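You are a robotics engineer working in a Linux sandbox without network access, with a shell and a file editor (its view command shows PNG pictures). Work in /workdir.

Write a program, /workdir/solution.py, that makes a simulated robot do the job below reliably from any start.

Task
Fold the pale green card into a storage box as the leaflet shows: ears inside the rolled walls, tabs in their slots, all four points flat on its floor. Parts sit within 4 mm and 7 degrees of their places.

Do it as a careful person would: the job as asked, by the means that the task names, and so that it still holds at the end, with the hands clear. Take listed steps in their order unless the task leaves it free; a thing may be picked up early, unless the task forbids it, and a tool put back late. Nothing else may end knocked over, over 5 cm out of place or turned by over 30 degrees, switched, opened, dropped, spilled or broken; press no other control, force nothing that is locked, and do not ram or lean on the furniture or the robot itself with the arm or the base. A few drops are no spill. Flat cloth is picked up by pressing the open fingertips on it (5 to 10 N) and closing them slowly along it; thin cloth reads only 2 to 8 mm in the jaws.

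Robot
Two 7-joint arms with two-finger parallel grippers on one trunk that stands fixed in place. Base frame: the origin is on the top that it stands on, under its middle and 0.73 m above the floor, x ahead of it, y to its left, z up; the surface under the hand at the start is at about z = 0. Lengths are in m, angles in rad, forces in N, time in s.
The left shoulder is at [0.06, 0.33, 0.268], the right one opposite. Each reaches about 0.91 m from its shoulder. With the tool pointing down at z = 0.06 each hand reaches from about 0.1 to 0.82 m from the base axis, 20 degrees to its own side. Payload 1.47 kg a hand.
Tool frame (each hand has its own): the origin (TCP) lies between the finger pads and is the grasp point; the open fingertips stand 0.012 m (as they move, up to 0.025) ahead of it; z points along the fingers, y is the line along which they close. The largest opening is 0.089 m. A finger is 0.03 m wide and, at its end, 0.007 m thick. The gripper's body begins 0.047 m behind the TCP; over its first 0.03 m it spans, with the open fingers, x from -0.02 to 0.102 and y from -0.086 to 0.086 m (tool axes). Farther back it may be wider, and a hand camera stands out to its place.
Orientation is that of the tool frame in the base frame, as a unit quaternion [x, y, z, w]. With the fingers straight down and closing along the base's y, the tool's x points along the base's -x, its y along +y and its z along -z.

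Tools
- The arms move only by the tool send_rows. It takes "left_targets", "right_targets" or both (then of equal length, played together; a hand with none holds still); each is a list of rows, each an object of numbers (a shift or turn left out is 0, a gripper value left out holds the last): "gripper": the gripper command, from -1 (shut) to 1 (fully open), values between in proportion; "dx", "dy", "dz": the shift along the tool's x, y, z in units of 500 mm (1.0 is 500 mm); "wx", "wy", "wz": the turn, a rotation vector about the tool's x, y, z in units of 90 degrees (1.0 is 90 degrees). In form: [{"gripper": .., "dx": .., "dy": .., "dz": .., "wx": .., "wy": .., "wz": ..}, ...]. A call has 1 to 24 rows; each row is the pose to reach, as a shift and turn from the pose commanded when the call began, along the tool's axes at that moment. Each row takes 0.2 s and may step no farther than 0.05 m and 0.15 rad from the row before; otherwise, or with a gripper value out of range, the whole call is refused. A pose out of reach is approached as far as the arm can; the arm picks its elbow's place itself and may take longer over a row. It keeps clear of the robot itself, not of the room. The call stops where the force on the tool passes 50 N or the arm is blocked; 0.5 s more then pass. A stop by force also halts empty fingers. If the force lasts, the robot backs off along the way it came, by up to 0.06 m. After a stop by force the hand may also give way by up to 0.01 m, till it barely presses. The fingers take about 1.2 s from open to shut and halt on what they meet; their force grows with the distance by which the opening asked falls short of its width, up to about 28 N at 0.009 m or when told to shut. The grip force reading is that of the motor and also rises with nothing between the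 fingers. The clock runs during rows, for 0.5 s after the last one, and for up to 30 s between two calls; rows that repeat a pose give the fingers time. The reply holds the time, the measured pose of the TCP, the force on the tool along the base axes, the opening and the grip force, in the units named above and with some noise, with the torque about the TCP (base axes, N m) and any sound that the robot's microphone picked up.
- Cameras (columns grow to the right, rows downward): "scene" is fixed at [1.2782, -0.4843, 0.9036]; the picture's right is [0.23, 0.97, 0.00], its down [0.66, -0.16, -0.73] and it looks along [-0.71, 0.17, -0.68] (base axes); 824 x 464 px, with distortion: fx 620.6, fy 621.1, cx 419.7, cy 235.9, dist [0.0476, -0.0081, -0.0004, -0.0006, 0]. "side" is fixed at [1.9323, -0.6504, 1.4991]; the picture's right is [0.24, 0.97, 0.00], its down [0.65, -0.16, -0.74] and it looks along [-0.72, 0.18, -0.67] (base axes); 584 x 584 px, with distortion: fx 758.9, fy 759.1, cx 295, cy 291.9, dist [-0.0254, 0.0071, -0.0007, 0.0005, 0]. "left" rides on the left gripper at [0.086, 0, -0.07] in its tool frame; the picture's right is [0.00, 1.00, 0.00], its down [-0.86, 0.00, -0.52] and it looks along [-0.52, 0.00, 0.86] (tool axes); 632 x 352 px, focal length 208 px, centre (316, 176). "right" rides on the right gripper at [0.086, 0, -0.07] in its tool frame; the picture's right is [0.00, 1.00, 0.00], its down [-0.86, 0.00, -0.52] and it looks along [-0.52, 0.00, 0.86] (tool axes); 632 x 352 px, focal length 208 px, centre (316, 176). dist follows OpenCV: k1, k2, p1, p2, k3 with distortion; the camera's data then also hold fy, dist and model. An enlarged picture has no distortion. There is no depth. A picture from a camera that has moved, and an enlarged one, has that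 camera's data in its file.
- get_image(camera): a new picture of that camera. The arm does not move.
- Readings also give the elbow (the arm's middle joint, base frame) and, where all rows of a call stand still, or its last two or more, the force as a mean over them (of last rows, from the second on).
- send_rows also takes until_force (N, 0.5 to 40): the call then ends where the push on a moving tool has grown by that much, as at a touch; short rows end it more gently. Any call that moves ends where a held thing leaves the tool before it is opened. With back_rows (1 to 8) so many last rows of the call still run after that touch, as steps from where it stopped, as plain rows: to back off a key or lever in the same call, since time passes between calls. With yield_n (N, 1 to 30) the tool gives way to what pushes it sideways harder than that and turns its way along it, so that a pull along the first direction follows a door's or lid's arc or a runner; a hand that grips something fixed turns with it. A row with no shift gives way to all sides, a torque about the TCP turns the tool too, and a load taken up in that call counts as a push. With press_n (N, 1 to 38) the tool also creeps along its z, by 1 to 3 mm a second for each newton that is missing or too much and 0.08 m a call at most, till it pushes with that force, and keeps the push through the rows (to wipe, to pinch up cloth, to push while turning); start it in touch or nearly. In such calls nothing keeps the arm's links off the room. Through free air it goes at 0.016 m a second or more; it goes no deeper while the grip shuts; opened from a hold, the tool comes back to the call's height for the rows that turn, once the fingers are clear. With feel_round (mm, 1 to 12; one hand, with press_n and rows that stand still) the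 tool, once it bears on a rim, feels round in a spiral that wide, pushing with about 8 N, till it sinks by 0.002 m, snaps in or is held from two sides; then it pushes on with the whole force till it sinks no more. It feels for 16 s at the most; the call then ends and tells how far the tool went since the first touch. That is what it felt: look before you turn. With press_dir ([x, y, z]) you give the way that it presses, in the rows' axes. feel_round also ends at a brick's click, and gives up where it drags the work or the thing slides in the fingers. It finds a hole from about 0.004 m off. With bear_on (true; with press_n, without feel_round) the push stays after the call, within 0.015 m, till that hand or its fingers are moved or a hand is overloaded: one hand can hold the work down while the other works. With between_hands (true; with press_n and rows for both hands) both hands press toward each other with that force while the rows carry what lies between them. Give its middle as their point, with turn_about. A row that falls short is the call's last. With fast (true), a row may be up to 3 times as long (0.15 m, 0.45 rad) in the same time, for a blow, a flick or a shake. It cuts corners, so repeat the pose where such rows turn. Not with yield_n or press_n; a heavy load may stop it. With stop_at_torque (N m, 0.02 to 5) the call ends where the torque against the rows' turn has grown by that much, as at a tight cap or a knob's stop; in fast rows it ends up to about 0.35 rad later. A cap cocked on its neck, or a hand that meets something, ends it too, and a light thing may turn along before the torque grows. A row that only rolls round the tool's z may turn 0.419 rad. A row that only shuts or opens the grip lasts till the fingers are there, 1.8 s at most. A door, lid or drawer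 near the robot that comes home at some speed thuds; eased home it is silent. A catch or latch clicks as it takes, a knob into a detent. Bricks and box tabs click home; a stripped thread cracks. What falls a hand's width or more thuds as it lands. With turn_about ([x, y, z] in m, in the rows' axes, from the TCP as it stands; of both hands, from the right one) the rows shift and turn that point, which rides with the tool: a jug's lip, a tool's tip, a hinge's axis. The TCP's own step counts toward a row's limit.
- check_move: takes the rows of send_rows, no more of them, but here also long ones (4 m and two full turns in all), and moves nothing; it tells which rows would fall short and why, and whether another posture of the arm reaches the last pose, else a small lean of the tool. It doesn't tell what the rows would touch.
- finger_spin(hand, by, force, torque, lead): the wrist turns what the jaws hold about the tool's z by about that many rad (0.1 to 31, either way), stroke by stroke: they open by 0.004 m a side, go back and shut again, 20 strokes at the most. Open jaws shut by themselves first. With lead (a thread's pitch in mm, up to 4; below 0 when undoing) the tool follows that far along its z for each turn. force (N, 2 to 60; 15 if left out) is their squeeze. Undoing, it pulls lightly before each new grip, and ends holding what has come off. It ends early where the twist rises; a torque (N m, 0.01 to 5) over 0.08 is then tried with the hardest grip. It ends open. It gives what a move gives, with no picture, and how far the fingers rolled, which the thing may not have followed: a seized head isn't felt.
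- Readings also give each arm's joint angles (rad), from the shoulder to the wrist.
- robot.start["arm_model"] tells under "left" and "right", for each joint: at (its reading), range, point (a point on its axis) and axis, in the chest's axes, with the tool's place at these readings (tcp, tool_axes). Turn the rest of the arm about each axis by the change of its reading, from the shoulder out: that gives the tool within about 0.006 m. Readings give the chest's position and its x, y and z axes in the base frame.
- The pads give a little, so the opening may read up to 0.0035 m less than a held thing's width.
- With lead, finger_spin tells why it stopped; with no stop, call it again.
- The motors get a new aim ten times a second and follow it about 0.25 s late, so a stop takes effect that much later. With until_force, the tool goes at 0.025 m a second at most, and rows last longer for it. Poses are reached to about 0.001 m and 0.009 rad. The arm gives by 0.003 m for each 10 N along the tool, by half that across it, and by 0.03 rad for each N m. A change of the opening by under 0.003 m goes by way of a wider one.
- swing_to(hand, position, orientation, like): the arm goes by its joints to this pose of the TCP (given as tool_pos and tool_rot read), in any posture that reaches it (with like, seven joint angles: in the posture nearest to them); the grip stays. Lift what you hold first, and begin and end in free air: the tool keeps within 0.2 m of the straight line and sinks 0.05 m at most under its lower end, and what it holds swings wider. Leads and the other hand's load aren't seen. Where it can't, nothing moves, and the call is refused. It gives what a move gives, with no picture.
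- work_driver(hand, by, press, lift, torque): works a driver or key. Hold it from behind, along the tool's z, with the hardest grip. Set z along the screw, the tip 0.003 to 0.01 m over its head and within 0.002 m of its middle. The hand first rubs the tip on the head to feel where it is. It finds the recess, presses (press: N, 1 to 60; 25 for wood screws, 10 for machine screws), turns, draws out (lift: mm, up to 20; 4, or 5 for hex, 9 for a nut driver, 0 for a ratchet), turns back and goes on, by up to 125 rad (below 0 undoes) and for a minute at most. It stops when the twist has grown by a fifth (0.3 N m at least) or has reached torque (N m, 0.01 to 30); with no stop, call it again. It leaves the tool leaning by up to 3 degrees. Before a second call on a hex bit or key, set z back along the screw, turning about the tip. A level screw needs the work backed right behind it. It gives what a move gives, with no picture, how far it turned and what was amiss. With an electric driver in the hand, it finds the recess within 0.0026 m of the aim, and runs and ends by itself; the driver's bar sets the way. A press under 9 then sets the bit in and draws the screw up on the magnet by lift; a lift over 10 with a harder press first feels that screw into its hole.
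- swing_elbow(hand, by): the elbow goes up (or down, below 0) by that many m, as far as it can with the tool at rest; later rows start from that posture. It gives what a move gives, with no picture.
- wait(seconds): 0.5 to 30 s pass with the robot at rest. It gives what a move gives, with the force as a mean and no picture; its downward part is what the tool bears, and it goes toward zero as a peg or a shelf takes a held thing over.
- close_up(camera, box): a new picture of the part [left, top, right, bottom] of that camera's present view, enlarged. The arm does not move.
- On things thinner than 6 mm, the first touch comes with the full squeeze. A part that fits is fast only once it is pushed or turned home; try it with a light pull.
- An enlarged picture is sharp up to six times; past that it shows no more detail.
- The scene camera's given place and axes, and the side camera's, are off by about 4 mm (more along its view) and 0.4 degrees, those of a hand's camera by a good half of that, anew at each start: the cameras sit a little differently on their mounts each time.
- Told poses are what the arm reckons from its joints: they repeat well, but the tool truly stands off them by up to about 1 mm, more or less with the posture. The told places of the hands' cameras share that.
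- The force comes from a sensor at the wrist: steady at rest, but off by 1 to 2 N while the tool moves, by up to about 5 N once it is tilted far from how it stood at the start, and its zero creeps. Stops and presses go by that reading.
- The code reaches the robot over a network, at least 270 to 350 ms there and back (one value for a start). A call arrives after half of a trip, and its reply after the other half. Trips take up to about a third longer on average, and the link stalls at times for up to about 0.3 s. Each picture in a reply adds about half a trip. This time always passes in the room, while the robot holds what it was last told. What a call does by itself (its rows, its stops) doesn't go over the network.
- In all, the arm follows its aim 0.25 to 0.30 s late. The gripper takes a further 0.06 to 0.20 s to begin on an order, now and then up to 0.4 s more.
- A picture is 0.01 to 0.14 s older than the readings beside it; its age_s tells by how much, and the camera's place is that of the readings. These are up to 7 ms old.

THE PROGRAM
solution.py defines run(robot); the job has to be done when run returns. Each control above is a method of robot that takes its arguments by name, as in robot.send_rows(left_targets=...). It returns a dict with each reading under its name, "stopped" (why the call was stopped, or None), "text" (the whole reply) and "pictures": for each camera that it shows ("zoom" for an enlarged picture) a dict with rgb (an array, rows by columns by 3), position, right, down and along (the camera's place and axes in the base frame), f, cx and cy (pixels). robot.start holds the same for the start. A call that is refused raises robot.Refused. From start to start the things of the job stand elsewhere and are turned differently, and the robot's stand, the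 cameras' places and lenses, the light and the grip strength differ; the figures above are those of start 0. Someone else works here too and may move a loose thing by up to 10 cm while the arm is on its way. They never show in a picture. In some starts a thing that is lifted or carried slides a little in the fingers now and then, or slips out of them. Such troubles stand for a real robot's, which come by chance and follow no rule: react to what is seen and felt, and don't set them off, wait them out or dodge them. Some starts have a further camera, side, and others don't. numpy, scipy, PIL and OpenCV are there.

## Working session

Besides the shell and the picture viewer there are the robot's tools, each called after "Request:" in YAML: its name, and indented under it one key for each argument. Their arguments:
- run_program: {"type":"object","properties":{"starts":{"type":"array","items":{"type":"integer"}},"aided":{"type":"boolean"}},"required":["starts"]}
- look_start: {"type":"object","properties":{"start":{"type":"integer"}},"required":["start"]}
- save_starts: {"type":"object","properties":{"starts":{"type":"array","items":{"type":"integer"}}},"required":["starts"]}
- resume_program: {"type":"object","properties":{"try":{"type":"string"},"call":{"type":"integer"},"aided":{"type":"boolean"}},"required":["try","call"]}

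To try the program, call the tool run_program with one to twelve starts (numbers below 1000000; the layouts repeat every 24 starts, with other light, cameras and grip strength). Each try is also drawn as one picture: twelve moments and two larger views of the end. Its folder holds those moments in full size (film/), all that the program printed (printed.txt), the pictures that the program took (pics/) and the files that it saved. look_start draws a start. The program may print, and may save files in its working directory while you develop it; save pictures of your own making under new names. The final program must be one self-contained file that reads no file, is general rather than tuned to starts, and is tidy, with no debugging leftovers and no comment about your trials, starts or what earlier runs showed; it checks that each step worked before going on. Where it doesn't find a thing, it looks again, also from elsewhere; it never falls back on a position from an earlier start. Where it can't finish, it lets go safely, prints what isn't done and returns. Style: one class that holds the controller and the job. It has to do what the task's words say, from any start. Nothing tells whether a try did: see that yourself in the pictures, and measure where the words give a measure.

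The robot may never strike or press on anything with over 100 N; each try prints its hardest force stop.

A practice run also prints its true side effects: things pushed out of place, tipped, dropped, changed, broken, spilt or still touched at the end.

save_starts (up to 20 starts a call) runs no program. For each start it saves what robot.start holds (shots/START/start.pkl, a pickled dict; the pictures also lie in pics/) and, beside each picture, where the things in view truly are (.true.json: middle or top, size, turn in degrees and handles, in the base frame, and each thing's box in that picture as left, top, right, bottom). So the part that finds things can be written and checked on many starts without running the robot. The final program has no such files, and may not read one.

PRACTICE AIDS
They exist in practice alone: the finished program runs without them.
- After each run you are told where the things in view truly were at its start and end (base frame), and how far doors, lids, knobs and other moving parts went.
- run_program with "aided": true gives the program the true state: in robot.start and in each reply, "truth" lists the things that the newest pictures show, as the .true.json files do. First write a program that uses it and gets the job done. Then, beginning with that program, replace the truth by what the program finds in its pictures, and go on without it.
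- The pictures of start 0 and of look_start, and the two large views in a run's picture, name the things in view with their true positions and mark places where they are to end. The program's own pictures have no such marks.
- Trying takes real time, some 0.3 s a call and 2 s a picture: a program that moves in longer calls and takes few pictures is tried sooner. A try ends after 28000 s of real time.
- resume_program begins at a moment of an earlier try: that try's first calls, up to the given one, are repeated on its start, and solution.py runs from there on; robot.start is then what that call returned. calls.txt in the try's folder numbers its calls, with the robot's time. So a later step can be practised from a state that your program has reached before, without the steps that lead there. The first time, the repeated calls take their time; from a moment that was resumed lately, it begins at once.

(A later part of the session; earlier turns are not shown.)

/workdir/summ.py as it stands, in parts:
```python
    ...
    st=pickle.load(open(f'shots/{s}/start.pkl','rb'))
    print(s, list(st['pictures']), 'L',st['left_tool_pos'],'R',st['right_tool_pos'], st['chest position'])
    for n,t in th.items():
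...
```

Request:
run_program:
  starts: [0]
  aided: true

```text
start 0: the program ran to its end; ended at 4 s after 6 calls; force stops 0; side effects: none; picture: runs/003_start0/film.png
truly, at the start (base frame, m): pale green storage box middle [0.513, -0.325, 0.01], turned -179.0 degrees; storage box leaflet middle [0.342, -0.506, 0.142], turned 136.0 degrees; pale green storage box right point middle [0.339, -0.33, 0.01], turned to -0.0 degrees (shut -90.0, open 0.0); pale green storage box front point middle [0.509, -0.152, 0.01], turned to -0.0 degrees (shut -90.0, open 0.0); pale green storage box right inner wall middle [0.379, -0.329, 0.01], turned to -0.0 degrees (shut 90.0, open 0.0); pale green storage box front inner wall middle [0.51, -0.192, 0.01], turned to -0.0 degrees (shut 90.0, open 0.0); pale green storage box right rim middle [0.406, -0.328, 0.01], turned to -0.0 degrees (shut 90.0, open 0.0); pale green storage box right far ear middle [0.436, -0.399, 0.01], turned to -0.0 degrees (shut 90.0, open 0.0); pale green storage box front rim middle [0.51, -0.218, 0.01], turned to -0.0 degrees (shut 90.0, open 0.0); pale green storage box right wall middle [0.433, -0.328, 0.01], turned to -0.0 degrees (shut 90.0, open 0.0); storage box board middle [0.456, -0.385, 0.005], turned 136.0 degrees; pale green storage box front wall middle [0.511, -0.245, 0.01], turned to -0.0 degrees (shut 90.0, open 0.0); pale green storage box right near ear middle [0.432, -0.256, 0.01], turned to -0.0 degrees (shut 90.0, open 0.0); pale green storage box left far ear middle [0.591, -0.251, 0.01], turned to -0.0 degrees (shut 90.0, open 0.0); pale green storage box back wall middle [0.515, -0.406, 0.01], turned to -0.0 degrees (shut 90.0, open 0.0); pale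 green storage box back rim middle [0.516, -0.433, 0.01], turned to -0.0 degrees (shut 90.0, open 0.0)
truly, at the end (base frame, m): pale green storage box middle [0.513, -0.325, 0.01], turned -179.0 degrees; storage box leaflet middle [0.342, -0.506, 0.142], turned 136.0 degrees; pale green storage box right point middle [0.339, -0.33, 0.01], turned to -0.0 degrees (shut -90.0, open 0.0); pale green storage box front point middle [0.509, -0.152, 0.01], turned to -0.0 degrees (shut -90.0, open 0.0); pale green storage box right inner wall middle [0.379, -0.329, 0.01], turned to -0.0 degrees (shut 90.0, open 0.0); pale green storage box front inner wall middle [0.51, -0.192, 0.01], turned to -0.0 degrees (shut 90.0, open 0.0); pale green storage box right rim middle [0.406, -0.328, 0.01], turned to -0.0 degrees (shut 90.0, open 0.0); pale green storage box right far ear middle [0.436, -0.399, 0.01], turned to -0.0 degrees (shut 90.0, open 0.0); pale green storage box front rim middle [0.51, -0.218, 0.01], turned to -0.0 degrees (shut 90.0, open 0.0); pale green storage box right wall middle [0.433, -0.328, 0.01], turned to -0.0 degrees (shut 90.0, open 0.0); storage box board middle [0.456, -0.385, 0.005], turned 136.0 degrees; pale green storage box front wall middle [0.511, -0.245, 0.01], turned to -0.0 degrees (shut 90.0, open 0.0); pale green storage box right near ear middle [0.432, -0.256, 0.01], turned to -0.0 degrees (shut 90.0, open 0.0); pale green storage box left far ear middle [0.591, -0.251, 0.01], turned to -0.0 degrees (shut 90.0, open 0.0); pale green storage box back wall middle [0.515, -0.406, 0.01], turned to -0.0 degrees (shut 90.0, open 0.0); pale green storage box back rim middle [0.516, -0.433, 0.01], turned to -0.0 degrees (shut 90.0, open 0.0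)
truly, parts that move: pale green storage box right point turns from -90 (shut) to 0 (open) degrees: -0 at the start, -0 to -0 on the way, -0 at the end; pale green storage box front point turns from -90 (shut) to 0 (open) degrees: -0 at the start, -0 to -0 on the way, -0 at the end; pale green storage box right inner wall turns from 90 (shut) to 0 (open) degrees: -0 at the start, -0 to -0 on the way, -0 at the end; pale green storage box front inner wall turns from 90 (shut) to 0 (open) degrees: -0 at the start, -0 to -0 on the way, -0 at the end; pale green storage box right rim turns from 90 (shut) to 0 (open) degrees: -0 at the start, -0 to -0 on the way, -0 at the end; pale green storage box right far ear turns from 90 (shut) to 0 (open) degrees: -0 at the start, -0 to -0 on the way, -0 at the end; pale green storage box front rim turns from 90 (shut) to 0 (open) degrees: -0 at the start, -0 to -0 on the way, -0 at the end; pale green storage box right wall turns from 90 (shut) to 0 (open) degrees: -0 at the start, -0 to -0 on the way, -0 at the end
2.64 times; it has an f, cx and cy of its own
{'zoom': {'position': array([ 1.2782, -0.4843,  0.9036]), 'right': array([0.2305, 0.9731, 0.    ]), 'down': array([ 0.6611, -0.1566, -0.7338]), 'along': array([-0.7141,  0.1691, -0.6793]), 'f': 1635.9, 'cx': 456.9, 'cy': 54.9, 'age_s': 0.04, 'rgb': (460, 824, 3)}}
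['Refused', 'start']
```

```bash
cd /workdir; ls -R runs | head -60; cat runs/003_start0/calls.txt
```

```text
runs:
003_start0

runs/003_start0:
calls.txt
film
film.png
pics
printed.txt
solution.py

runs/003_start0/film:
00_0s.png
01_0s.png
02_0s.png
03_0s.png
04_0s.png
05_0s.png
06_4s.png
07_4s.png
08_4s.png
09_4s.png
10_4s.png
11_4s.png

runs/003_start0/pics:
000_left.json
000_left.png
000_right.json
000_right.png
000_scene.json
000_scene.png
000_side.json
000_side.png
001_zoom.json
001_zoom.png
002_zoom.json
002_zoom.png
003_zoom.json
003_zoom.png
004_zoom.json
004_zoom.png
005_zoom.json
005_zoom.png
006_zoom.json
006_zoom.png
1 0.2 s close_up
2 0.9 s close_up
3 1.4 s close_up
4 2.0 s close_up
5 2.6 s close_up
6 3.2 s close_up
```

View /workdir/pics/all0.png

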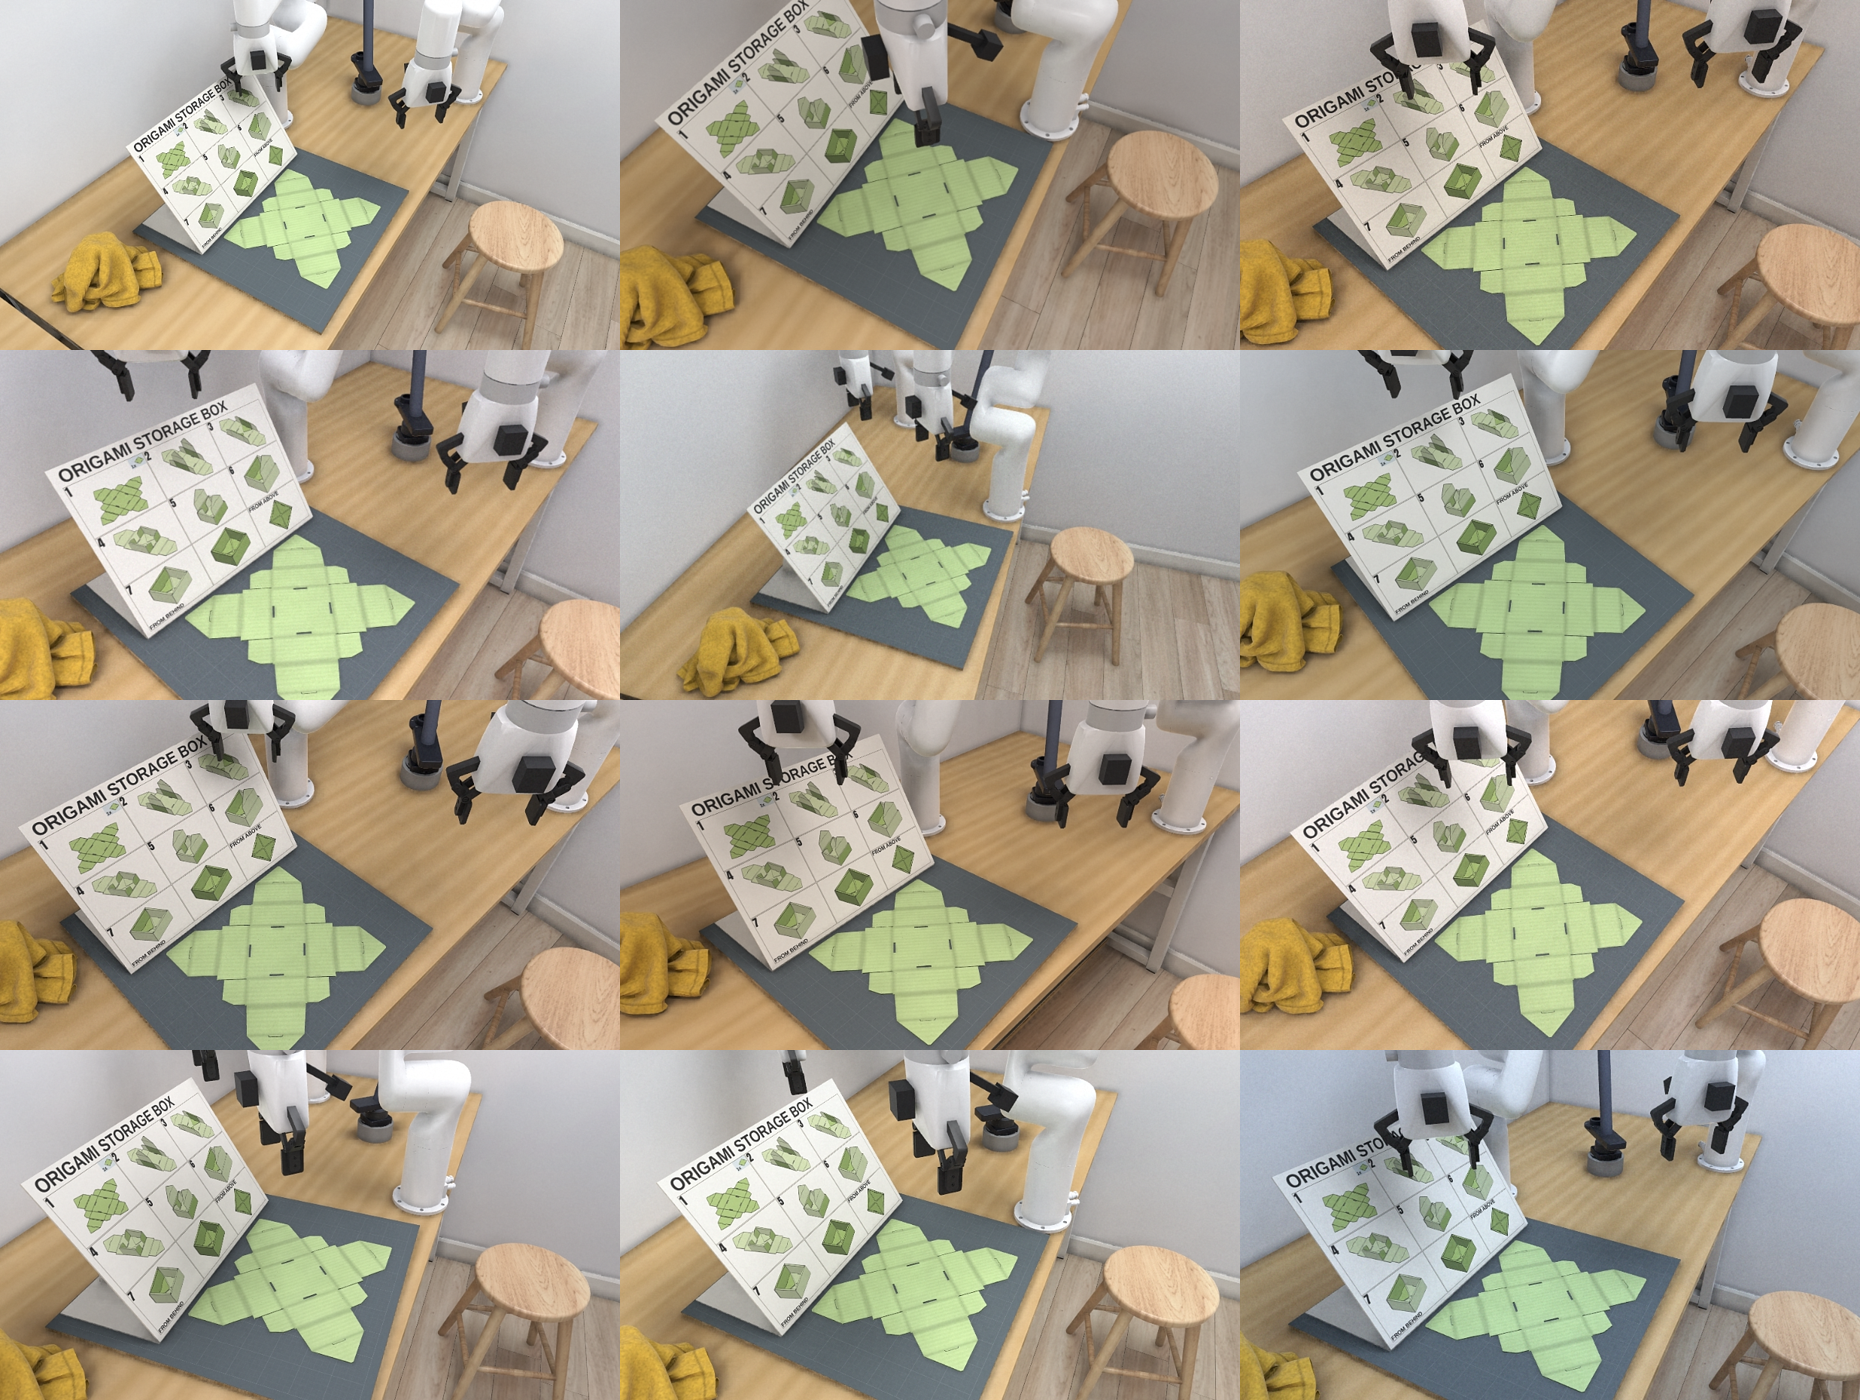

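View /workdir/pics/all1.png

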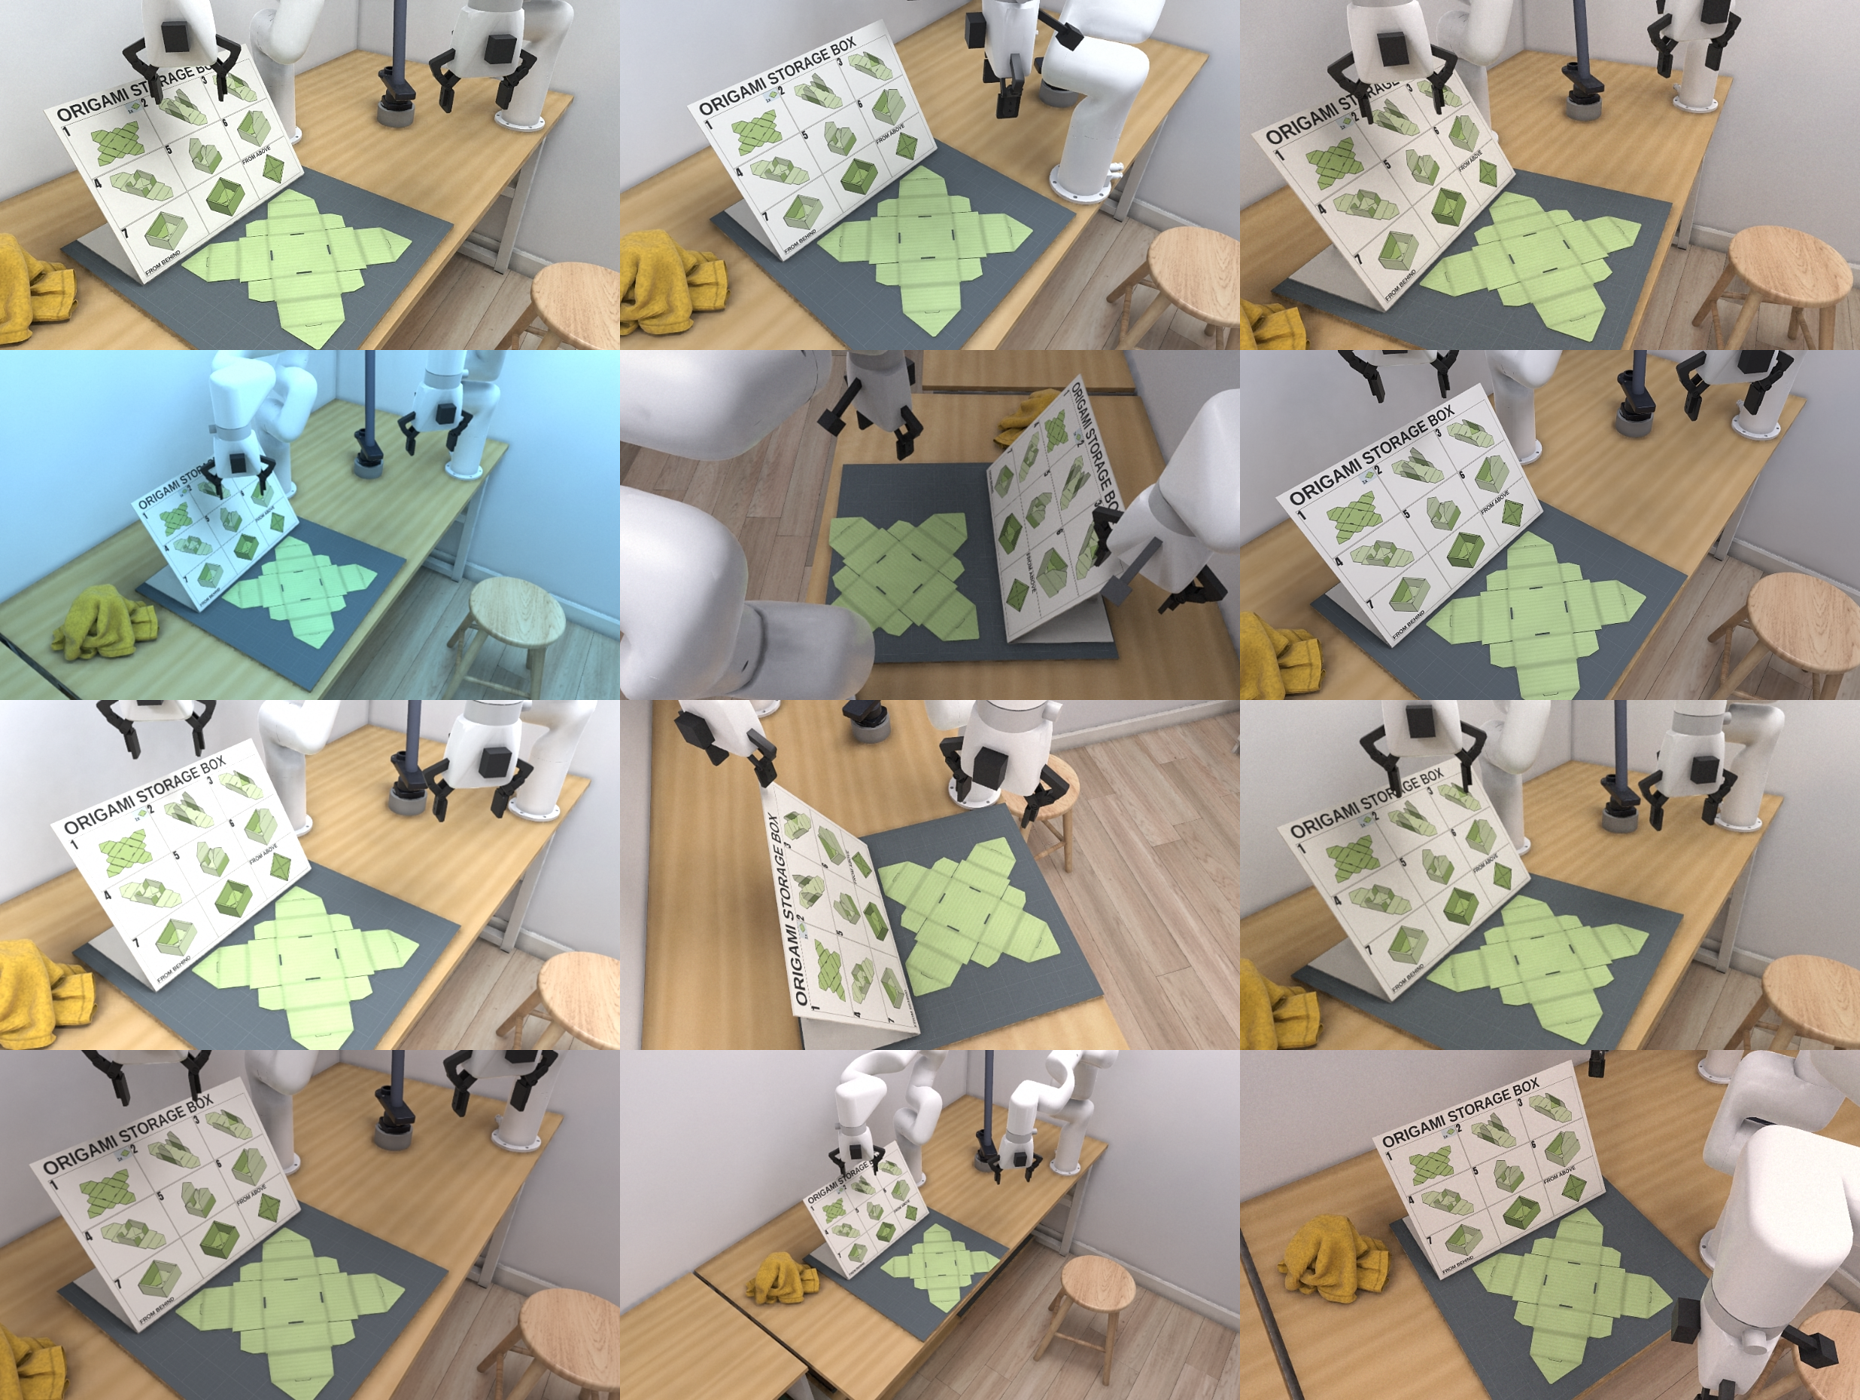

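```bash
cd /workdir; cat > solution.py <<'E'
from PIL import Image
def run(robot):
    k=824/620
    for cx,cy in [(110,150),(195,108),(255,78),(130,190),(210,158),(258,120),(168,235),(230,198),(282,168)]:
        cx=int(cx*k);cy=int(cy*k)
        r=robot.close_up(camera='scene', box=[cx-68,cy-38,cx+69,cy+39])
    r=robot.close_up(camera='scene', box=[240,240,560,464])
E
```

```text
(no output)
```

Request:
run_program:
  starts: [3]

```text
start 3: the program ran to its end; ended at 5 s after 10 calls; force stops 0; side effects: none; picture: runs/004_start3/film.png
truly, at the start (base frame, m): pale green storage box middle [0.519, -0.34, 0.01], turned 178.0 degrees; pale green storage box front point middle [0.524, -0.166, 0.01], turned to -0.0 degrees (shut -90.0, open 0.0); storage box leaflet middle [0.339, -0.511, 0.142], turned 133.0 degrees; pale green storage box front inner wall middle [0.523, -0.206, 0.01], turned to -0.0 degrees (shut 90.0, open 0.0); pale green storage box front rim middle [0.522, -0.233, 0.01], turned to -0.0 degrees (shut 90.0, open 0.0); pale green storage box right near ear middle [0.442, -0.266, 0.01], turned to -0.0 degrees (shut 90.0, open 0.0); pale green storage box front wall middle [0.522, -0.26, 0.01], turned to -0.0 degrees (shut 90.0, open 0.0); pale green storage box left far ear middle [0.601, -0.27, 0.01], turned to -0.0 degrees (shut 90.0, open 0.0); pale green storage box right wall middle [0.439, -0.338, 0.01], turned to -0.0 degrees (shut 90.0, open 0.0); pale green storage box right rim middle [0.412, -0.337, 0.01], turned to -0.0 degrees (shut 90.0, open 0.0); pale green storage box right inner wall middle [0.386, -0.336, 0.01], turned to -0.0 degrees (shut 90.0, open 0.0); pale green storage box right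 far ear middle [0.438, -0.41, 0.01], turned to -0.0 degrees (shut 90.0, open 0.0); pale green storage box back point middle [0.514, -0.514, 0.01], turned to -0.0 degrees (shut -90.0, open 0.0); pale green storage box right point middle [0.346, -0.335, 0.01], turned to -0.0 degrees (shut -90.0, open 0.0); pale green storage box back inner wall middle [0.516, -0.474, 0.01], turned to -0.0 degrees (shut 90.0, open 0.0); storage box board middle [0.459, -0.397, 0.005], turned 133.0 degrees
truly, at the end (base frame, m): pale green storage box middle [0.519, -0.34, 0.01], turned 178.0 degrees; pale green storage box front point middle [0.524, -0.166, 0.01], turned to -0.0 degrees (shut -90.0, open 0.0); storage box leaflet middle [0.339, -0.511, 0.142], turned 133.0 degrees; pale green storage box front inner wall middle [0.523, -0.206, 0.01], turned to -0.0 degrees (shut 90.0, open 0.0); pale green storage box front rim middle [0.522, -0.233, 0.01], turned to -0.0 degrees (shut 90.0, open 0.0); pale green storage box right near ear middle [0.442, -0.266, 0.01], turned to -0.0 degrees (shut 90.0, open 0.0); pale green storage box front wall middle [0.522, -0.26, 0.01], turned to -0.0 degrees (shut 90.0, open 0.0); pale green storage box left far ear middle [0.601, -0.27, 0.01], turned to -0.0 degrees (shut 90.0, open 0.0); pale green storage box right wall middle [0.439, -0.338, 0.01], turned to -0.0 degrees (shut 90.0, open 0.0); pale green storage box right rim middle [0.412, -0.337, 0.01], turned to -0.0 degrees (shut 90.0, open 0.0); pale green storage box right inner wall middle [0.386, -0.336, 0.01], turned to -0.0 degrees (shut 90.0, open 0.0); pale green storage box right far ear middle [0.438, -0.41, 0.01], turned to -0.0 degrees (shut 90.0, open 0.0); pale green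 storage box back point middle [0.514, -0.514, 0.01], turned to -0.0 degrees (shut -90.0, open 0.0); pale green storage box right point middle [0.346, -0.335, 0.01], turned to -0.0 degrees (shut -90.0, open 0.0); pale green storage box back inner wall middle [0.516, -0.474, 0.01], turned to -0.0 degrees (shut 90.0, open 0.0); storage box board middle [0.459, -0.397, 0.005], turned 133.0 degrees
truly, parts that move: pale green storage box front point turns from -90 (shut) to 0 (open) degrees: -0 at the start, -0 to -0 on the way, -0 at the end; pale green storage box front inner wall turns from 90 (shut) to 0 (open) degrees: -0 at the start, -0 to -0 on the way, -0 at the end; pale green storage box front rim turns from 90 (shut) to 0 (open) degrees: -0 at the start, -0 to -0 on the way, -0 at the end; pale green storage box right near ear turns from 90 (shut) to 0 (open) degrees: -0 at the start, -0 to -0 on the way, -0 at the end; pale green storage box front wall turns from 90 (shut) to 0 (open) degrees: -0 at the start, -0 to -0 on the way, -0 at the end; pale green storage box left far ear turns from 90 (shut) to 0 (open) degrees: -0 at the start, -0 to -0 on the way, -0 at the end; pale green storage box right wall turns from 90 (shut) to 0 (open) degrees: -0 at the start, -0 to -0 on the way, -0 at the end; pale green storage box right rim turns from 90 (shut) to 0 (open) degrees: -0 at the start, -0 to -0 on the way, -0 at the end
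```

```bash
cd /workdir; python3 -c "
from PIL import Image
W=Image.new('RGB',(3*660,3*372))
for i in range(9):
    W.paste(Image.open(f'runs/004_start3/pics/{i+1:03d}_zoom.png').resize((660,372)),((i%3)*660,(i//3)*372))
W.save('pics/leaf.png')"
```

```text
(no output)
```

View /workdir/pics/leaf.png

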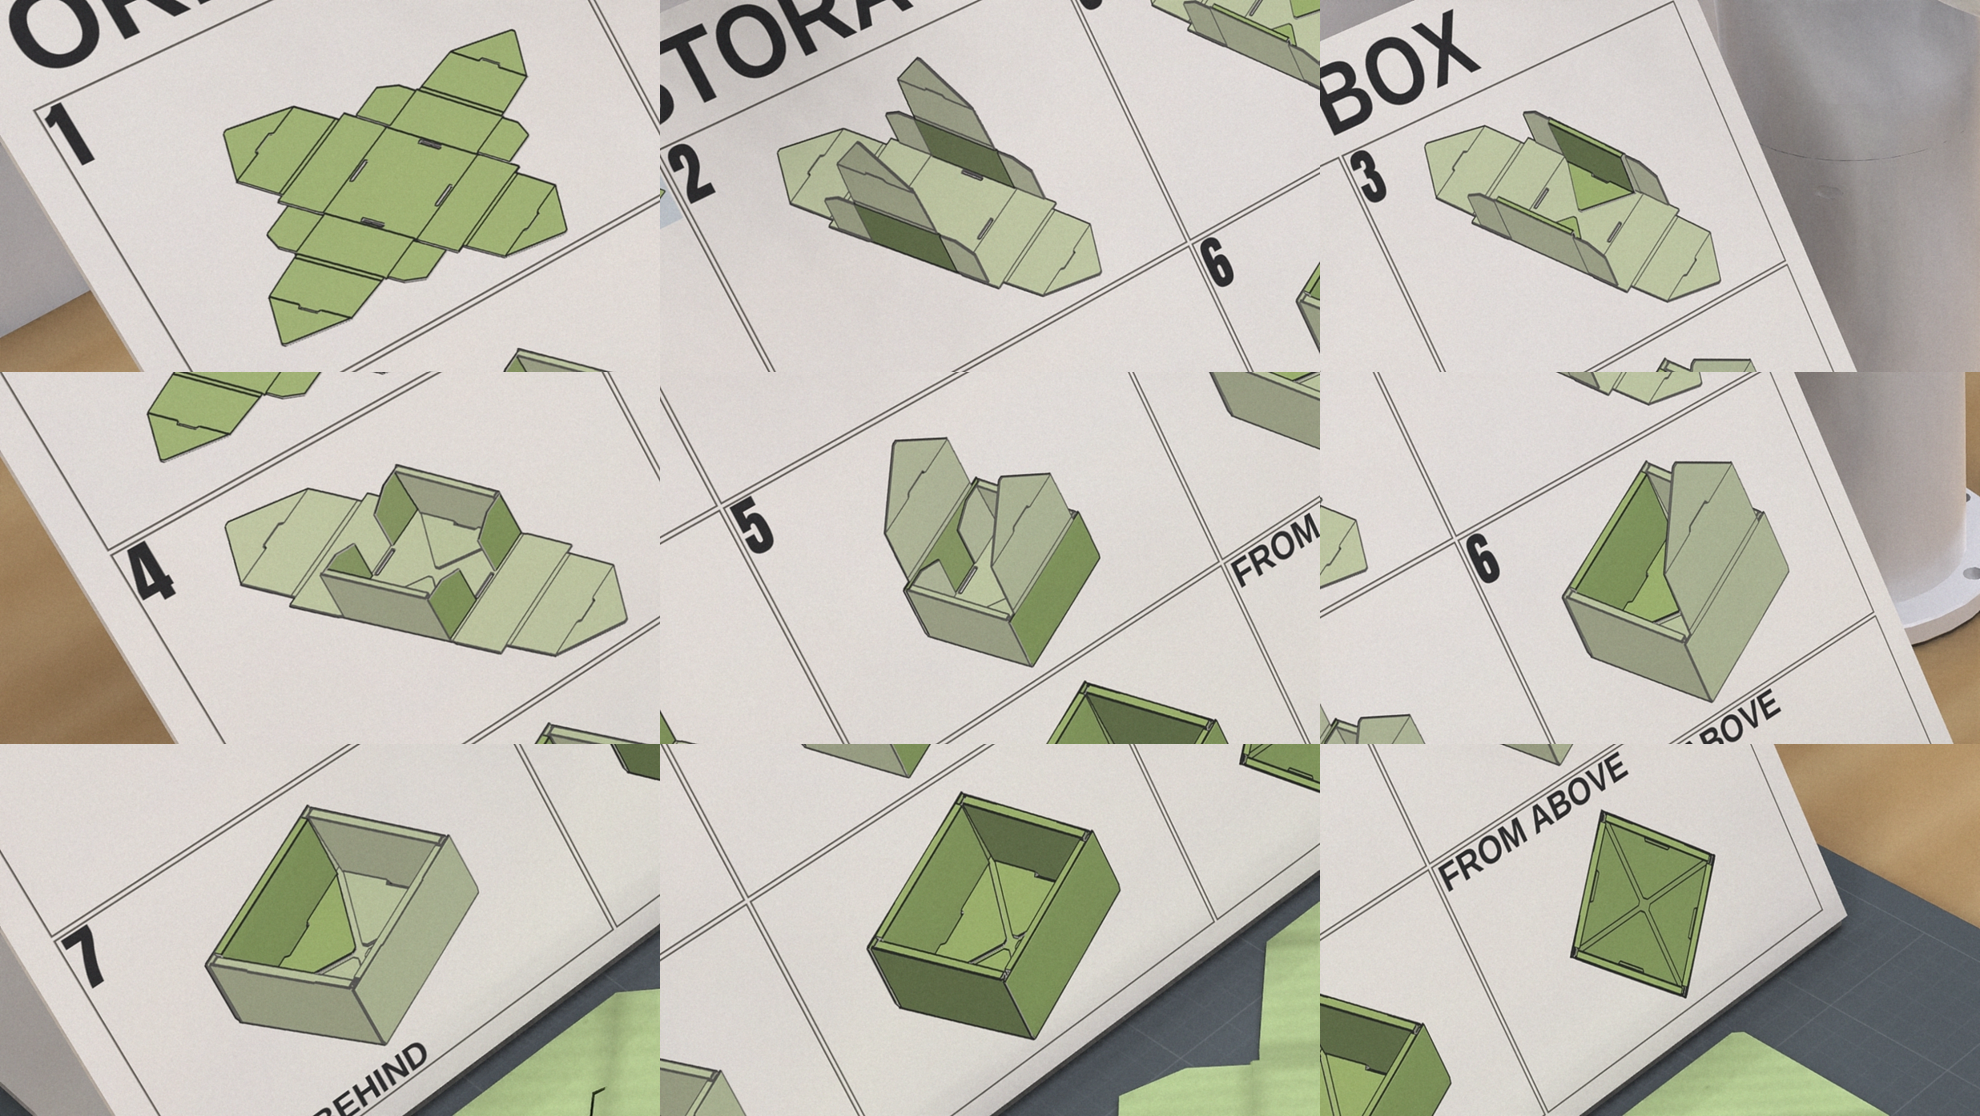

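View /workdir/runs/004_start3/pics/010_zoom.png

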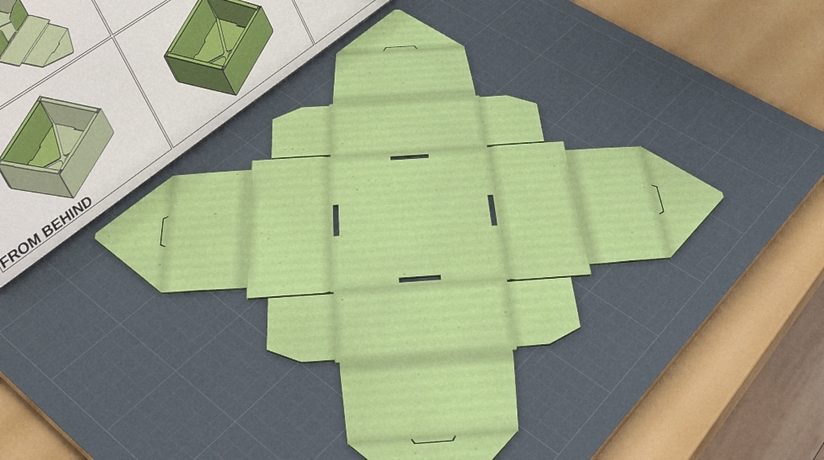

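```bash
cd /workdir; pip list 2>/dev/null | head -30; which gcc cc g++; mkdir -p dev; cat > dev/lib0.py <<'E'
import numpy as np, cv2, pickle
from scipy.spatial.transform import Rotation as Rot, Slerp
np.set_printoptions(precision=4, suppress=True, linewidth=160)
UP=np.array([0,0,1.])
def unit(v):
    v=np.asarray(v,float); return v/np.linalg.norm(v)
def frame(z,x):
    z=unit(z); x=unit(np.asarray(x,float)-np.dot(x,z)*z)
    return np.column_stack([x,np.cross(z,x),z])
def rotv(v): return Rot.from_rotvec(v).as_matrix()
def logm(R): return Rot.from_matrix(R).as_rotvec()
def rz(a): return rotv([0,0,a])
D=np.radians
class Bot:
    def __init__(s,robot):
        s.r=robot; s.last=robot.start; s.cmd={}; s.n=0; s.truth={}
        s.note(robot.start)
        for h in ('left','right'): s.sync(h)
    def meas(s,h):
        return np.array(s.last[h+'_tool_pos']), Rot.from_quat(s.last[h+'_tool_rot']).as_matrix()
    def sync(s,h): s.cmd[h]=s.meas(h)
    def note(s,rep):
        if 'left_tool_pos' in rep or 'right_tool_pos' in rep: s.last={**s.last,**rep}
        tr=rep.get('truth')
        if tr:
            if isinstance(tr,dict): tr=tr.get('things',tr)
            s.seen={t['name'].replace('pale green storage box','').strip() or 'floor':t for t in tr}
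            s.truth.update(s.seen)
        return rep
    def call(s,name,**kw):
        s.n+=1
        return s.note(getattr(s.r,name)(**kw))
    def row(s,h,p,R,g):
        p0,R0=s.cmd[h]
        d=R0.T@(p-p0)/0.5; w=logm(R0.T@R)/(np.pi/2)
        r=dict(dx=d[0],dy=d[1],dz=d[2],wx=w[0],wy=w[1],wz=w[2])
        if g is not None: r['gripper']=g
        return {k:float(v) for k,v in r.items()}
    def dense(s,h,way,step,turn):
        out=[]; p0,R0=s.cmd[h]
        for w in way:
            p,R=np.asarray(w[0],float),w[1]; g=w[2] if len(w)>2 else None
            dw=logm(R0.T@R)
            n=max(1,int(np.ceil(max(np.linalg.norm(p-p0)/step,np.linalg.norm(dw)/turn)-1e-9)))
            for i in range(1,n+1): out.append((p0+(p-p0)*i/n,R0@rotv(dw*i/n),g))
            p0,R0=p,R
        return out
    def go(s,step=0.04,turn=0.13,left=None,right=None,**kw):
        paths={h:s.dense(h,w,step,turn) for h,w in (('left',left),('right',right)) if w}
        n=max(map(len,paths.values()))
        for h in paths: paths[h]+= [paths[h][-1]]*(n-len(paths[h]))
        for i in range(0,n,24):
            rep=s.call('send_rows',**{h+'_targets':[s.row(h,*w) for w in P[i:i+24]] for h,P in paths.items()},**kw)
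            for h,P in paths.items():
                s.cmd[h]=P[i:i+24][-1][:2]
                if rep['stopped'] or 'press_n' in kw: s.sync(h)
            if rep['stopped']:
                print('STOPPED',s.n,rep['stopped']); break
        return rep
    def mv(s,h,way,**kw): return s.go(**{h:way},**kw)
    def grip(s,h,g): return s.mv(h,[(*s.cmd[h],g)])
    def show(s,h,tag=''):
        p,R=s.meas(h); L=s.last
        print(f"[{s.n}] {tag} {h} t={L['time_s']} p={p} err={(p-s.cmd[h][0])*1e3} rerr={np.degrees(logm(R@s.cmd[h][1].T)).round(2)} F={L[h+'_force']} M={L[h+'_moment']} o={L[h+'_opening']} gf={L[h+'_gripper_force']}")
    def zoom(s,cam,pt,half):
        c=s.r.start['pictures'][cam] if cam in ('scene','side') else None
        v=np.asarray(pt)-c['position']; z=v@c['along']
        u=c['cx']+c['f']*(v@c['right'])/z; w=c['cy']+c['f']*(v@c['down'])/z
        H,W=c['rgb'].shape[:2]; a=c['f']*half/z; b=a*W/H
        box=[int(max(0,u-b)),int(max(0,w-a)),int(min(W,u+b)),int(min(H,w+a))]
        return s.call('close_up',camera=cam,box=box)
    def angles(s,tag=''):
        print(f'[{s.n}] {tag}',{k:t['now'] for k,t in s.seen.items() if 'now' in t and abs(t['now'])>0.5}, {k:s.seen['floor'][k] for k in('centre','yaw','tilt')} if 'floor' in s.seen else '')
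E
cat > dev/b.sh <<'E'
#!/bin/bash
cat /workdir/dev/lib0.py "$@" > /workdir/solution.py
E
chmod +x dev/b.sh
cat > dev/mont.py <<'E'
import sys,glob
from PIL import Image, ImageDraw
def mont(files,out,cols=3,w=640):
    ims=[Image.open(f).convert('RGB') for f in files]
    h=max(int(i.height*w/i.width) for i in ims)
    h=min(h,int(w*0.7))
    W=Image.new('RGB',(cols*w,h*((len(ims)+cols-1)//cols)))
    for k,(i,f) in enumerate(zip(ims,files)):
        sc=min(w/i.width,h/i.height); i=i.resize((int(i.width*sc),int(i.height*sc)),Image.LANCZOS)
        ImageDraw.Draw(i).text((3,3),f.split('/')[-1],fill=(255,0,0))
        W.paste(i,((k%cols)*w,(k//cols)*h))
    W.save(out)
if __name__=='__main__':
    mont(sys.argv[3:],'/workdir/pics/m.png',int(sys.argv[1]),int(sys.argv[2]))
E
cat > dev/e1.py <<'E'
def run(robot):
    b=Bot(robot); h='right'
    c=np.array(b.truth['floor']['centre'])
    p,R=b.cmd[h]
    R0=frame([0,0,-1],[-1,0,0])
    rep=b.mv(h,[(p+[0,0,0.02],R),([c[0]+0.04,c[1],p[2]+0.02],R0),([c[0],c[1],0.16],R0)])
    print(rep['text']); print(rep.keys()); print(rep.get('pictures',{}).keys())
    b.call('get_image',camera='right')
    b.zoom('scene',[c[0],c[1],0.21],0.10)
    b.grip(h,-1); b.show(h)
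    b.zoom('scene',[c[0],c[1],0.20],0.09)
    b.call('get_image',camera='right')
    R1=frame([0,0,-1],[0,-1,0])
    b.mv(h,[([c[0],c[1],0.16],R1)]); b.show(h)
    b.zoom('scene',[c[0],c[1],0.20],0.09)
    b.mv(h,[([c[0],c[1],0.05],R0)]); b.show(h)
    rep=b.mv(h,[([c[0],c[1],0.02],R0)],until_force=3,step=0.002); b.show(h)
    print(rep['text'])
    b.zoom('scene',[c[0],c[1],0.04],0.05)
    for n in (5,10):
        rep=b.mv(h,[b.cmd[h]]*6,press_n=n); b.show(h)
    print(rep['text'])
    p,R=b.cmd[h]
    rep=b.mv(h,[(p+[0,0.02,0],R)],step=0.002,press_n=5); b.show(h)
    b.call('get_image',camera='scene'); b.angles()
    print(b.truth['floor'])
E
dev/b.sh dev/e1.py
```

```text
which: no gcc in (/usr/local/sbin:/usr/local/bin:/usr/sbin:/usr/bin:/sbin:/bin)
which: no cc in (/usr/local/sbin:/usr/local/bin:/usr/sbin:/usr/bin:/sbin:/bin)
which: no g++ in (/usr/local/sbin:/usr/local/bin:/usr/sbin:/usr/bin:/sbin:/bin)
```

Request:
run_program:
  starts: [2]
  aided: true

```text
start 2: the program ran to its end; ended at 27 s after 15 calls; force stops 0; side effects: storage is still touched; picture: runs/005_start2/film.png
truly, at the start (base frame, m): pale green storage box middle [0.512, -0.332, 0.01], turned 178.0 degrees; storage box leaflet middle [0.331, -0.502, 0.142], turned 133.0 degrees; pale green storage box right far ear middle [0.431, -0.401, 0.01], turned to -0.0 degrees (shut 90.0, open 0.0); pale green storage box back rim middle [0.509, -0.439, 0.01], turned to -0.0 degrees (shut 90.0, open 0.0); pale green storage box back inner wall middle [0.508, -0.465, 0.01], turned to -0.0 degrees (shut 90.0, open 0.0); storage box board middle [0.452, -0.388, 0.005], turned 133.0 degrees; pale green storage box back wall middle [0.51, -0.412, 0.01], turned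 to -0.0 degrees (shut 90.0, open 0.0); pale green storage box back point middle [0.507, -0.505, 0.01], turned to -0.0 degrees (shut -90.0, open 0.0); pale green storage box right wall middle [0.432, -0.329, 0.01], turned to -0.0 degrees (shut 90.0, open 0.0); pale green storage box right rim middle [0.405, -0.328, 0.01], turned to -0.0 degrees (shut 90.0, open 0.0); pale green storage box right inner wall middle [0.378, -0.328, 0.01], turned to -0.0 degrees (shut 90.0, open 0.0); pale green storage box right point middle [0.338, -0.327, 0.01], turned to -0.0 degrees (shut -90.0, open 0.0); pale green storage box left near ear middle [0.589, -0.406, 0.01], turned to -0.0 degrees (shut 90.0, open 0.0); pale green storage box front point middle [0.517, -0.158, 0.01], turned to -0.0 degrees (shut -90.0, open 0.0); pale green storage box right near ear middle [0.435, -0.257, 0.01], turned to -0.0 degrees (shut 90.0, open 0.0); pale green storage box left wall middle [0.592, -0.334, 0.01], turned to -0.0 degrees (shut 90.0, open 0.0)
truly, at the end (base frame, m): pale green storage box middle [0.512, -0.332, 0.01], turned 178.0 degrees; pale green storage box front wall middle [0.514, -0.251, 0.01], turned to 0.0 degrees (shut 90.0, open 0.0); pale green storage box left wall middle [0.592, -0.334, 0.01], turned to 0.0 degrees (shut 90.0, open 0.0); pale green storage box right wall middle [0.432, -0.329, 0.01], turned to 0.0 degrees (shut 90.0, open 0.0); pale green storage box front rim middle [0.515, -0.224, 0.01], turned to -0.0 degrees (shut 90.0, open 0.0); pale green storage box back wall middle [0.51, -0.412, 0.01], turned to 0.0 degrees (shut 90.0, open 0.0); storage box board middle [0.452, -0.388, 0.005], turned 133.0 degrees; pale green storage box left far ear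 middle [0.594, -0.262, 0.01], turned to 0.0 degrees (shut 90.0, open 0.0); pale green storage box right near ear middle [0.435, -0.257, 0.01], turned to 0.0 degrees (shut 90.0, open 0.0); pale green storage box left rim middle [0.62, -0.335, 0.01], turned to -0.0 degrees (shut 90.0, open 0.0); pale green storage box right rim middle [0.405, -0.328, 0.01], turned to -0.0 degrees (shut 90.0, open 0.0); pale green storage box left near ear middle [0.589, -0.406, 0.01], turned to 0.0 degrees (shut 90.0, open 0.0); pale green storage box front inner wall middle [0.516, -0.198, 0.01], turned to -0.0 degrees (shut 90.0, open 0.0); pale green storage box right far ear middle [0.431, -0.401, 0.01], turned to 0.0 degrees (shut 90.0, open 0.0); pale green storage box back rim middle [0.509, -0.439, 0.01], turned to -0.0 degrees (shut 90.0, open 0.0); pale green storage box left inner wall middle [0.646, -0.335, 0.01], turned to -0.0 degrees (shut 90.0, open 0.0)
truly, parts that move: pale green storage box right far ear turns from 90 (shut) to 0 (open) degrees: -0 at the start, -0 to -0 on the way, 0 at the end; pale green storage box back rim turns from 90 (shut) to 0 (open) degrees: -0 at the start, -0 to -0 on the way, -0 at the end; pale green storage box back inner wall turns from 90 (shut) to 0 (open) degrees: -0 at the start, -0 to -0 on the way, -0 at the end; pale green storage box back wall turns from 90 (shut) to 0 (open) degrees: -0 at the start, -0 to -0 on the way, 0 at the end; pale green storage box back point turns from -90 (shut) to 0 (open) degrees: -0 at the start, -0 to -0 on the way, -0 at the end; pale green storage box right wall turns from 90 (shut) to 0 (open) degrees: -0 at the start, -0 to -0 on the way, 0 at the end; pale green storage box right rim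 turns from 90 (shut) to 0 (open) degrees: -0 at the start, -0 to -0 on the way, -0 at the end; pale green storage box right inner wall turns from 90 (shut) to 0 (open) degrees: -0 at the start, -0 to -0 on the way, -0 at the end
. 0.] rerr=[0. 0. 0.] F=[0.5, -0.3, 0.2] M=[0.06, 0.04, 0.01] o=0.0 gf=17.0
time_s: 18.5
left_tool_pos: [0.4623, -0.0088, 0.3186]
left_tool_rot: [-0.001, 1.0, 0.001, -0.001]
left_force: [0.1, 0.1, 0.2]
left_moment: [-0.01, 0.01, 0.01]
left_opening: 0.0888
left_gripper_force: 0.1
left_joint angles: [0.496, 0.168, 0.227, 1.58, -0.038, 1.4, -2.414]
left_elbow: [0.1421, 0.2719, 0.5479]
right_tool_pos: [0.512, -0.3325, 0.0355]
right_tool_rot: [-0.002, 1.0, 0.001, 0.0]
right_force: [0.5, -0.3, 0.2]
right_moment: [0.06, 0.04, 0.01]
right_opening: 0.0
right_gripper_force: 17.0
right_joint angles: [-2.042, -0.634, 2.032, 2.253, 0.857, 0.778, 2.531]
right_elbow: [0.1891, -0.18, 0.4899]
right joints allow a turn about the tool's z of: [0.698, -6.109]
chest position: [0.0001, 0.0, 0.268]
chest axes: [[1.0, 0.0, 0.0], [0.0, 1.0, 0.0], [0.0, 0.0, 1.0]]
stopped in row 9 (right hand): the force on the tool changed by as much as was asked; the commanded pose now lies on the row's line, as far along as the tool got
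[12]  right t=21.2 p=[ 0.5119 -0.3326  0.0353] err=[0. 0. 0.] rerr=[0. 0. 0.] F=[-1.0, -0.2, 3.2] M=[0.07, 0.09, 0.01] o=0.0 gf=17.2
[13]  right t=23.3 p=[ 0.512  -0.3326  0.0352] err=[0. 0. 0.] rerr=[0. 0. 0.] F=[-4.2, 0.9, 10.3] M=[0.06, 0.12, 0.02] o=0.0 gf=17.3
time_s: 23.3
left_tool_pos: [0.4623, -0.0088, 0.3187]
left_tool_rot: [-0.001, 1.0, 0.001, -0.001]
left_force: [0.0, 0.1, 0.1]
left_mean force: [-0.08, 0.15, 0.07]
left_moment: [-0.01, 0.0, -0.01]
left_opening: 0.0888
left_gripper_force: 0.1
left_joint angles: [0.496, 0.168, 0.227, 1.58, -0.038, 1.4, -2.414]
left_elbow: [0.1421, 0.2719, 0.5479]
right_tool_pos: [0.512, -0.3326, 0.0352]
right_tool_rot: [-0.002, 1.0, 0.001, -0.001]
right_force: [-4.2, 0.9, 10.3]
right_mean force: [-4.01, 0.63, 9.74]
right_moment: [0.06, 0.12, 0.02]
right_opening: 0.0
right_gripper_force: 17.3
right_joint angles: [-2.044, -0.635, 2.032, 2.251, 0.859, 0.782, 2.529]
right_elbow: [0.1899, -0.1801, 0.49]
right joints allow a turn about the tool's z of: [0.698, -6.109]
chest position: [0.0001, 0.0, 0.268]
chest axes: [[1.0, 0.0, 0.0002], [0.0, 1.0, -0.0001], [-0.0002, 0.0001, 1.0]]
[14]  right t=26.2 p=[ 0.5134 -0.315   0.0352] err=[0. 0. 0.] rerr=[0. 0. 0.] F=[-0.1, -2.7, 4.2] M=[0.02, 0.04, 0.03] o=0.0 gf=16.4
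[15]  {} {'centre': [0.512, -0.332, 0.01], 'yaw': 178.0, 'tilt': 0}
{'name': 'pale green storage box', 'centre': [0.512, -0.332, 0.01], 'size': [0.11, 0.11, 0.002], 'yaw': 178.0, 'tilt': 0, 'foot_top_z': [0.009, 0.011]}
```

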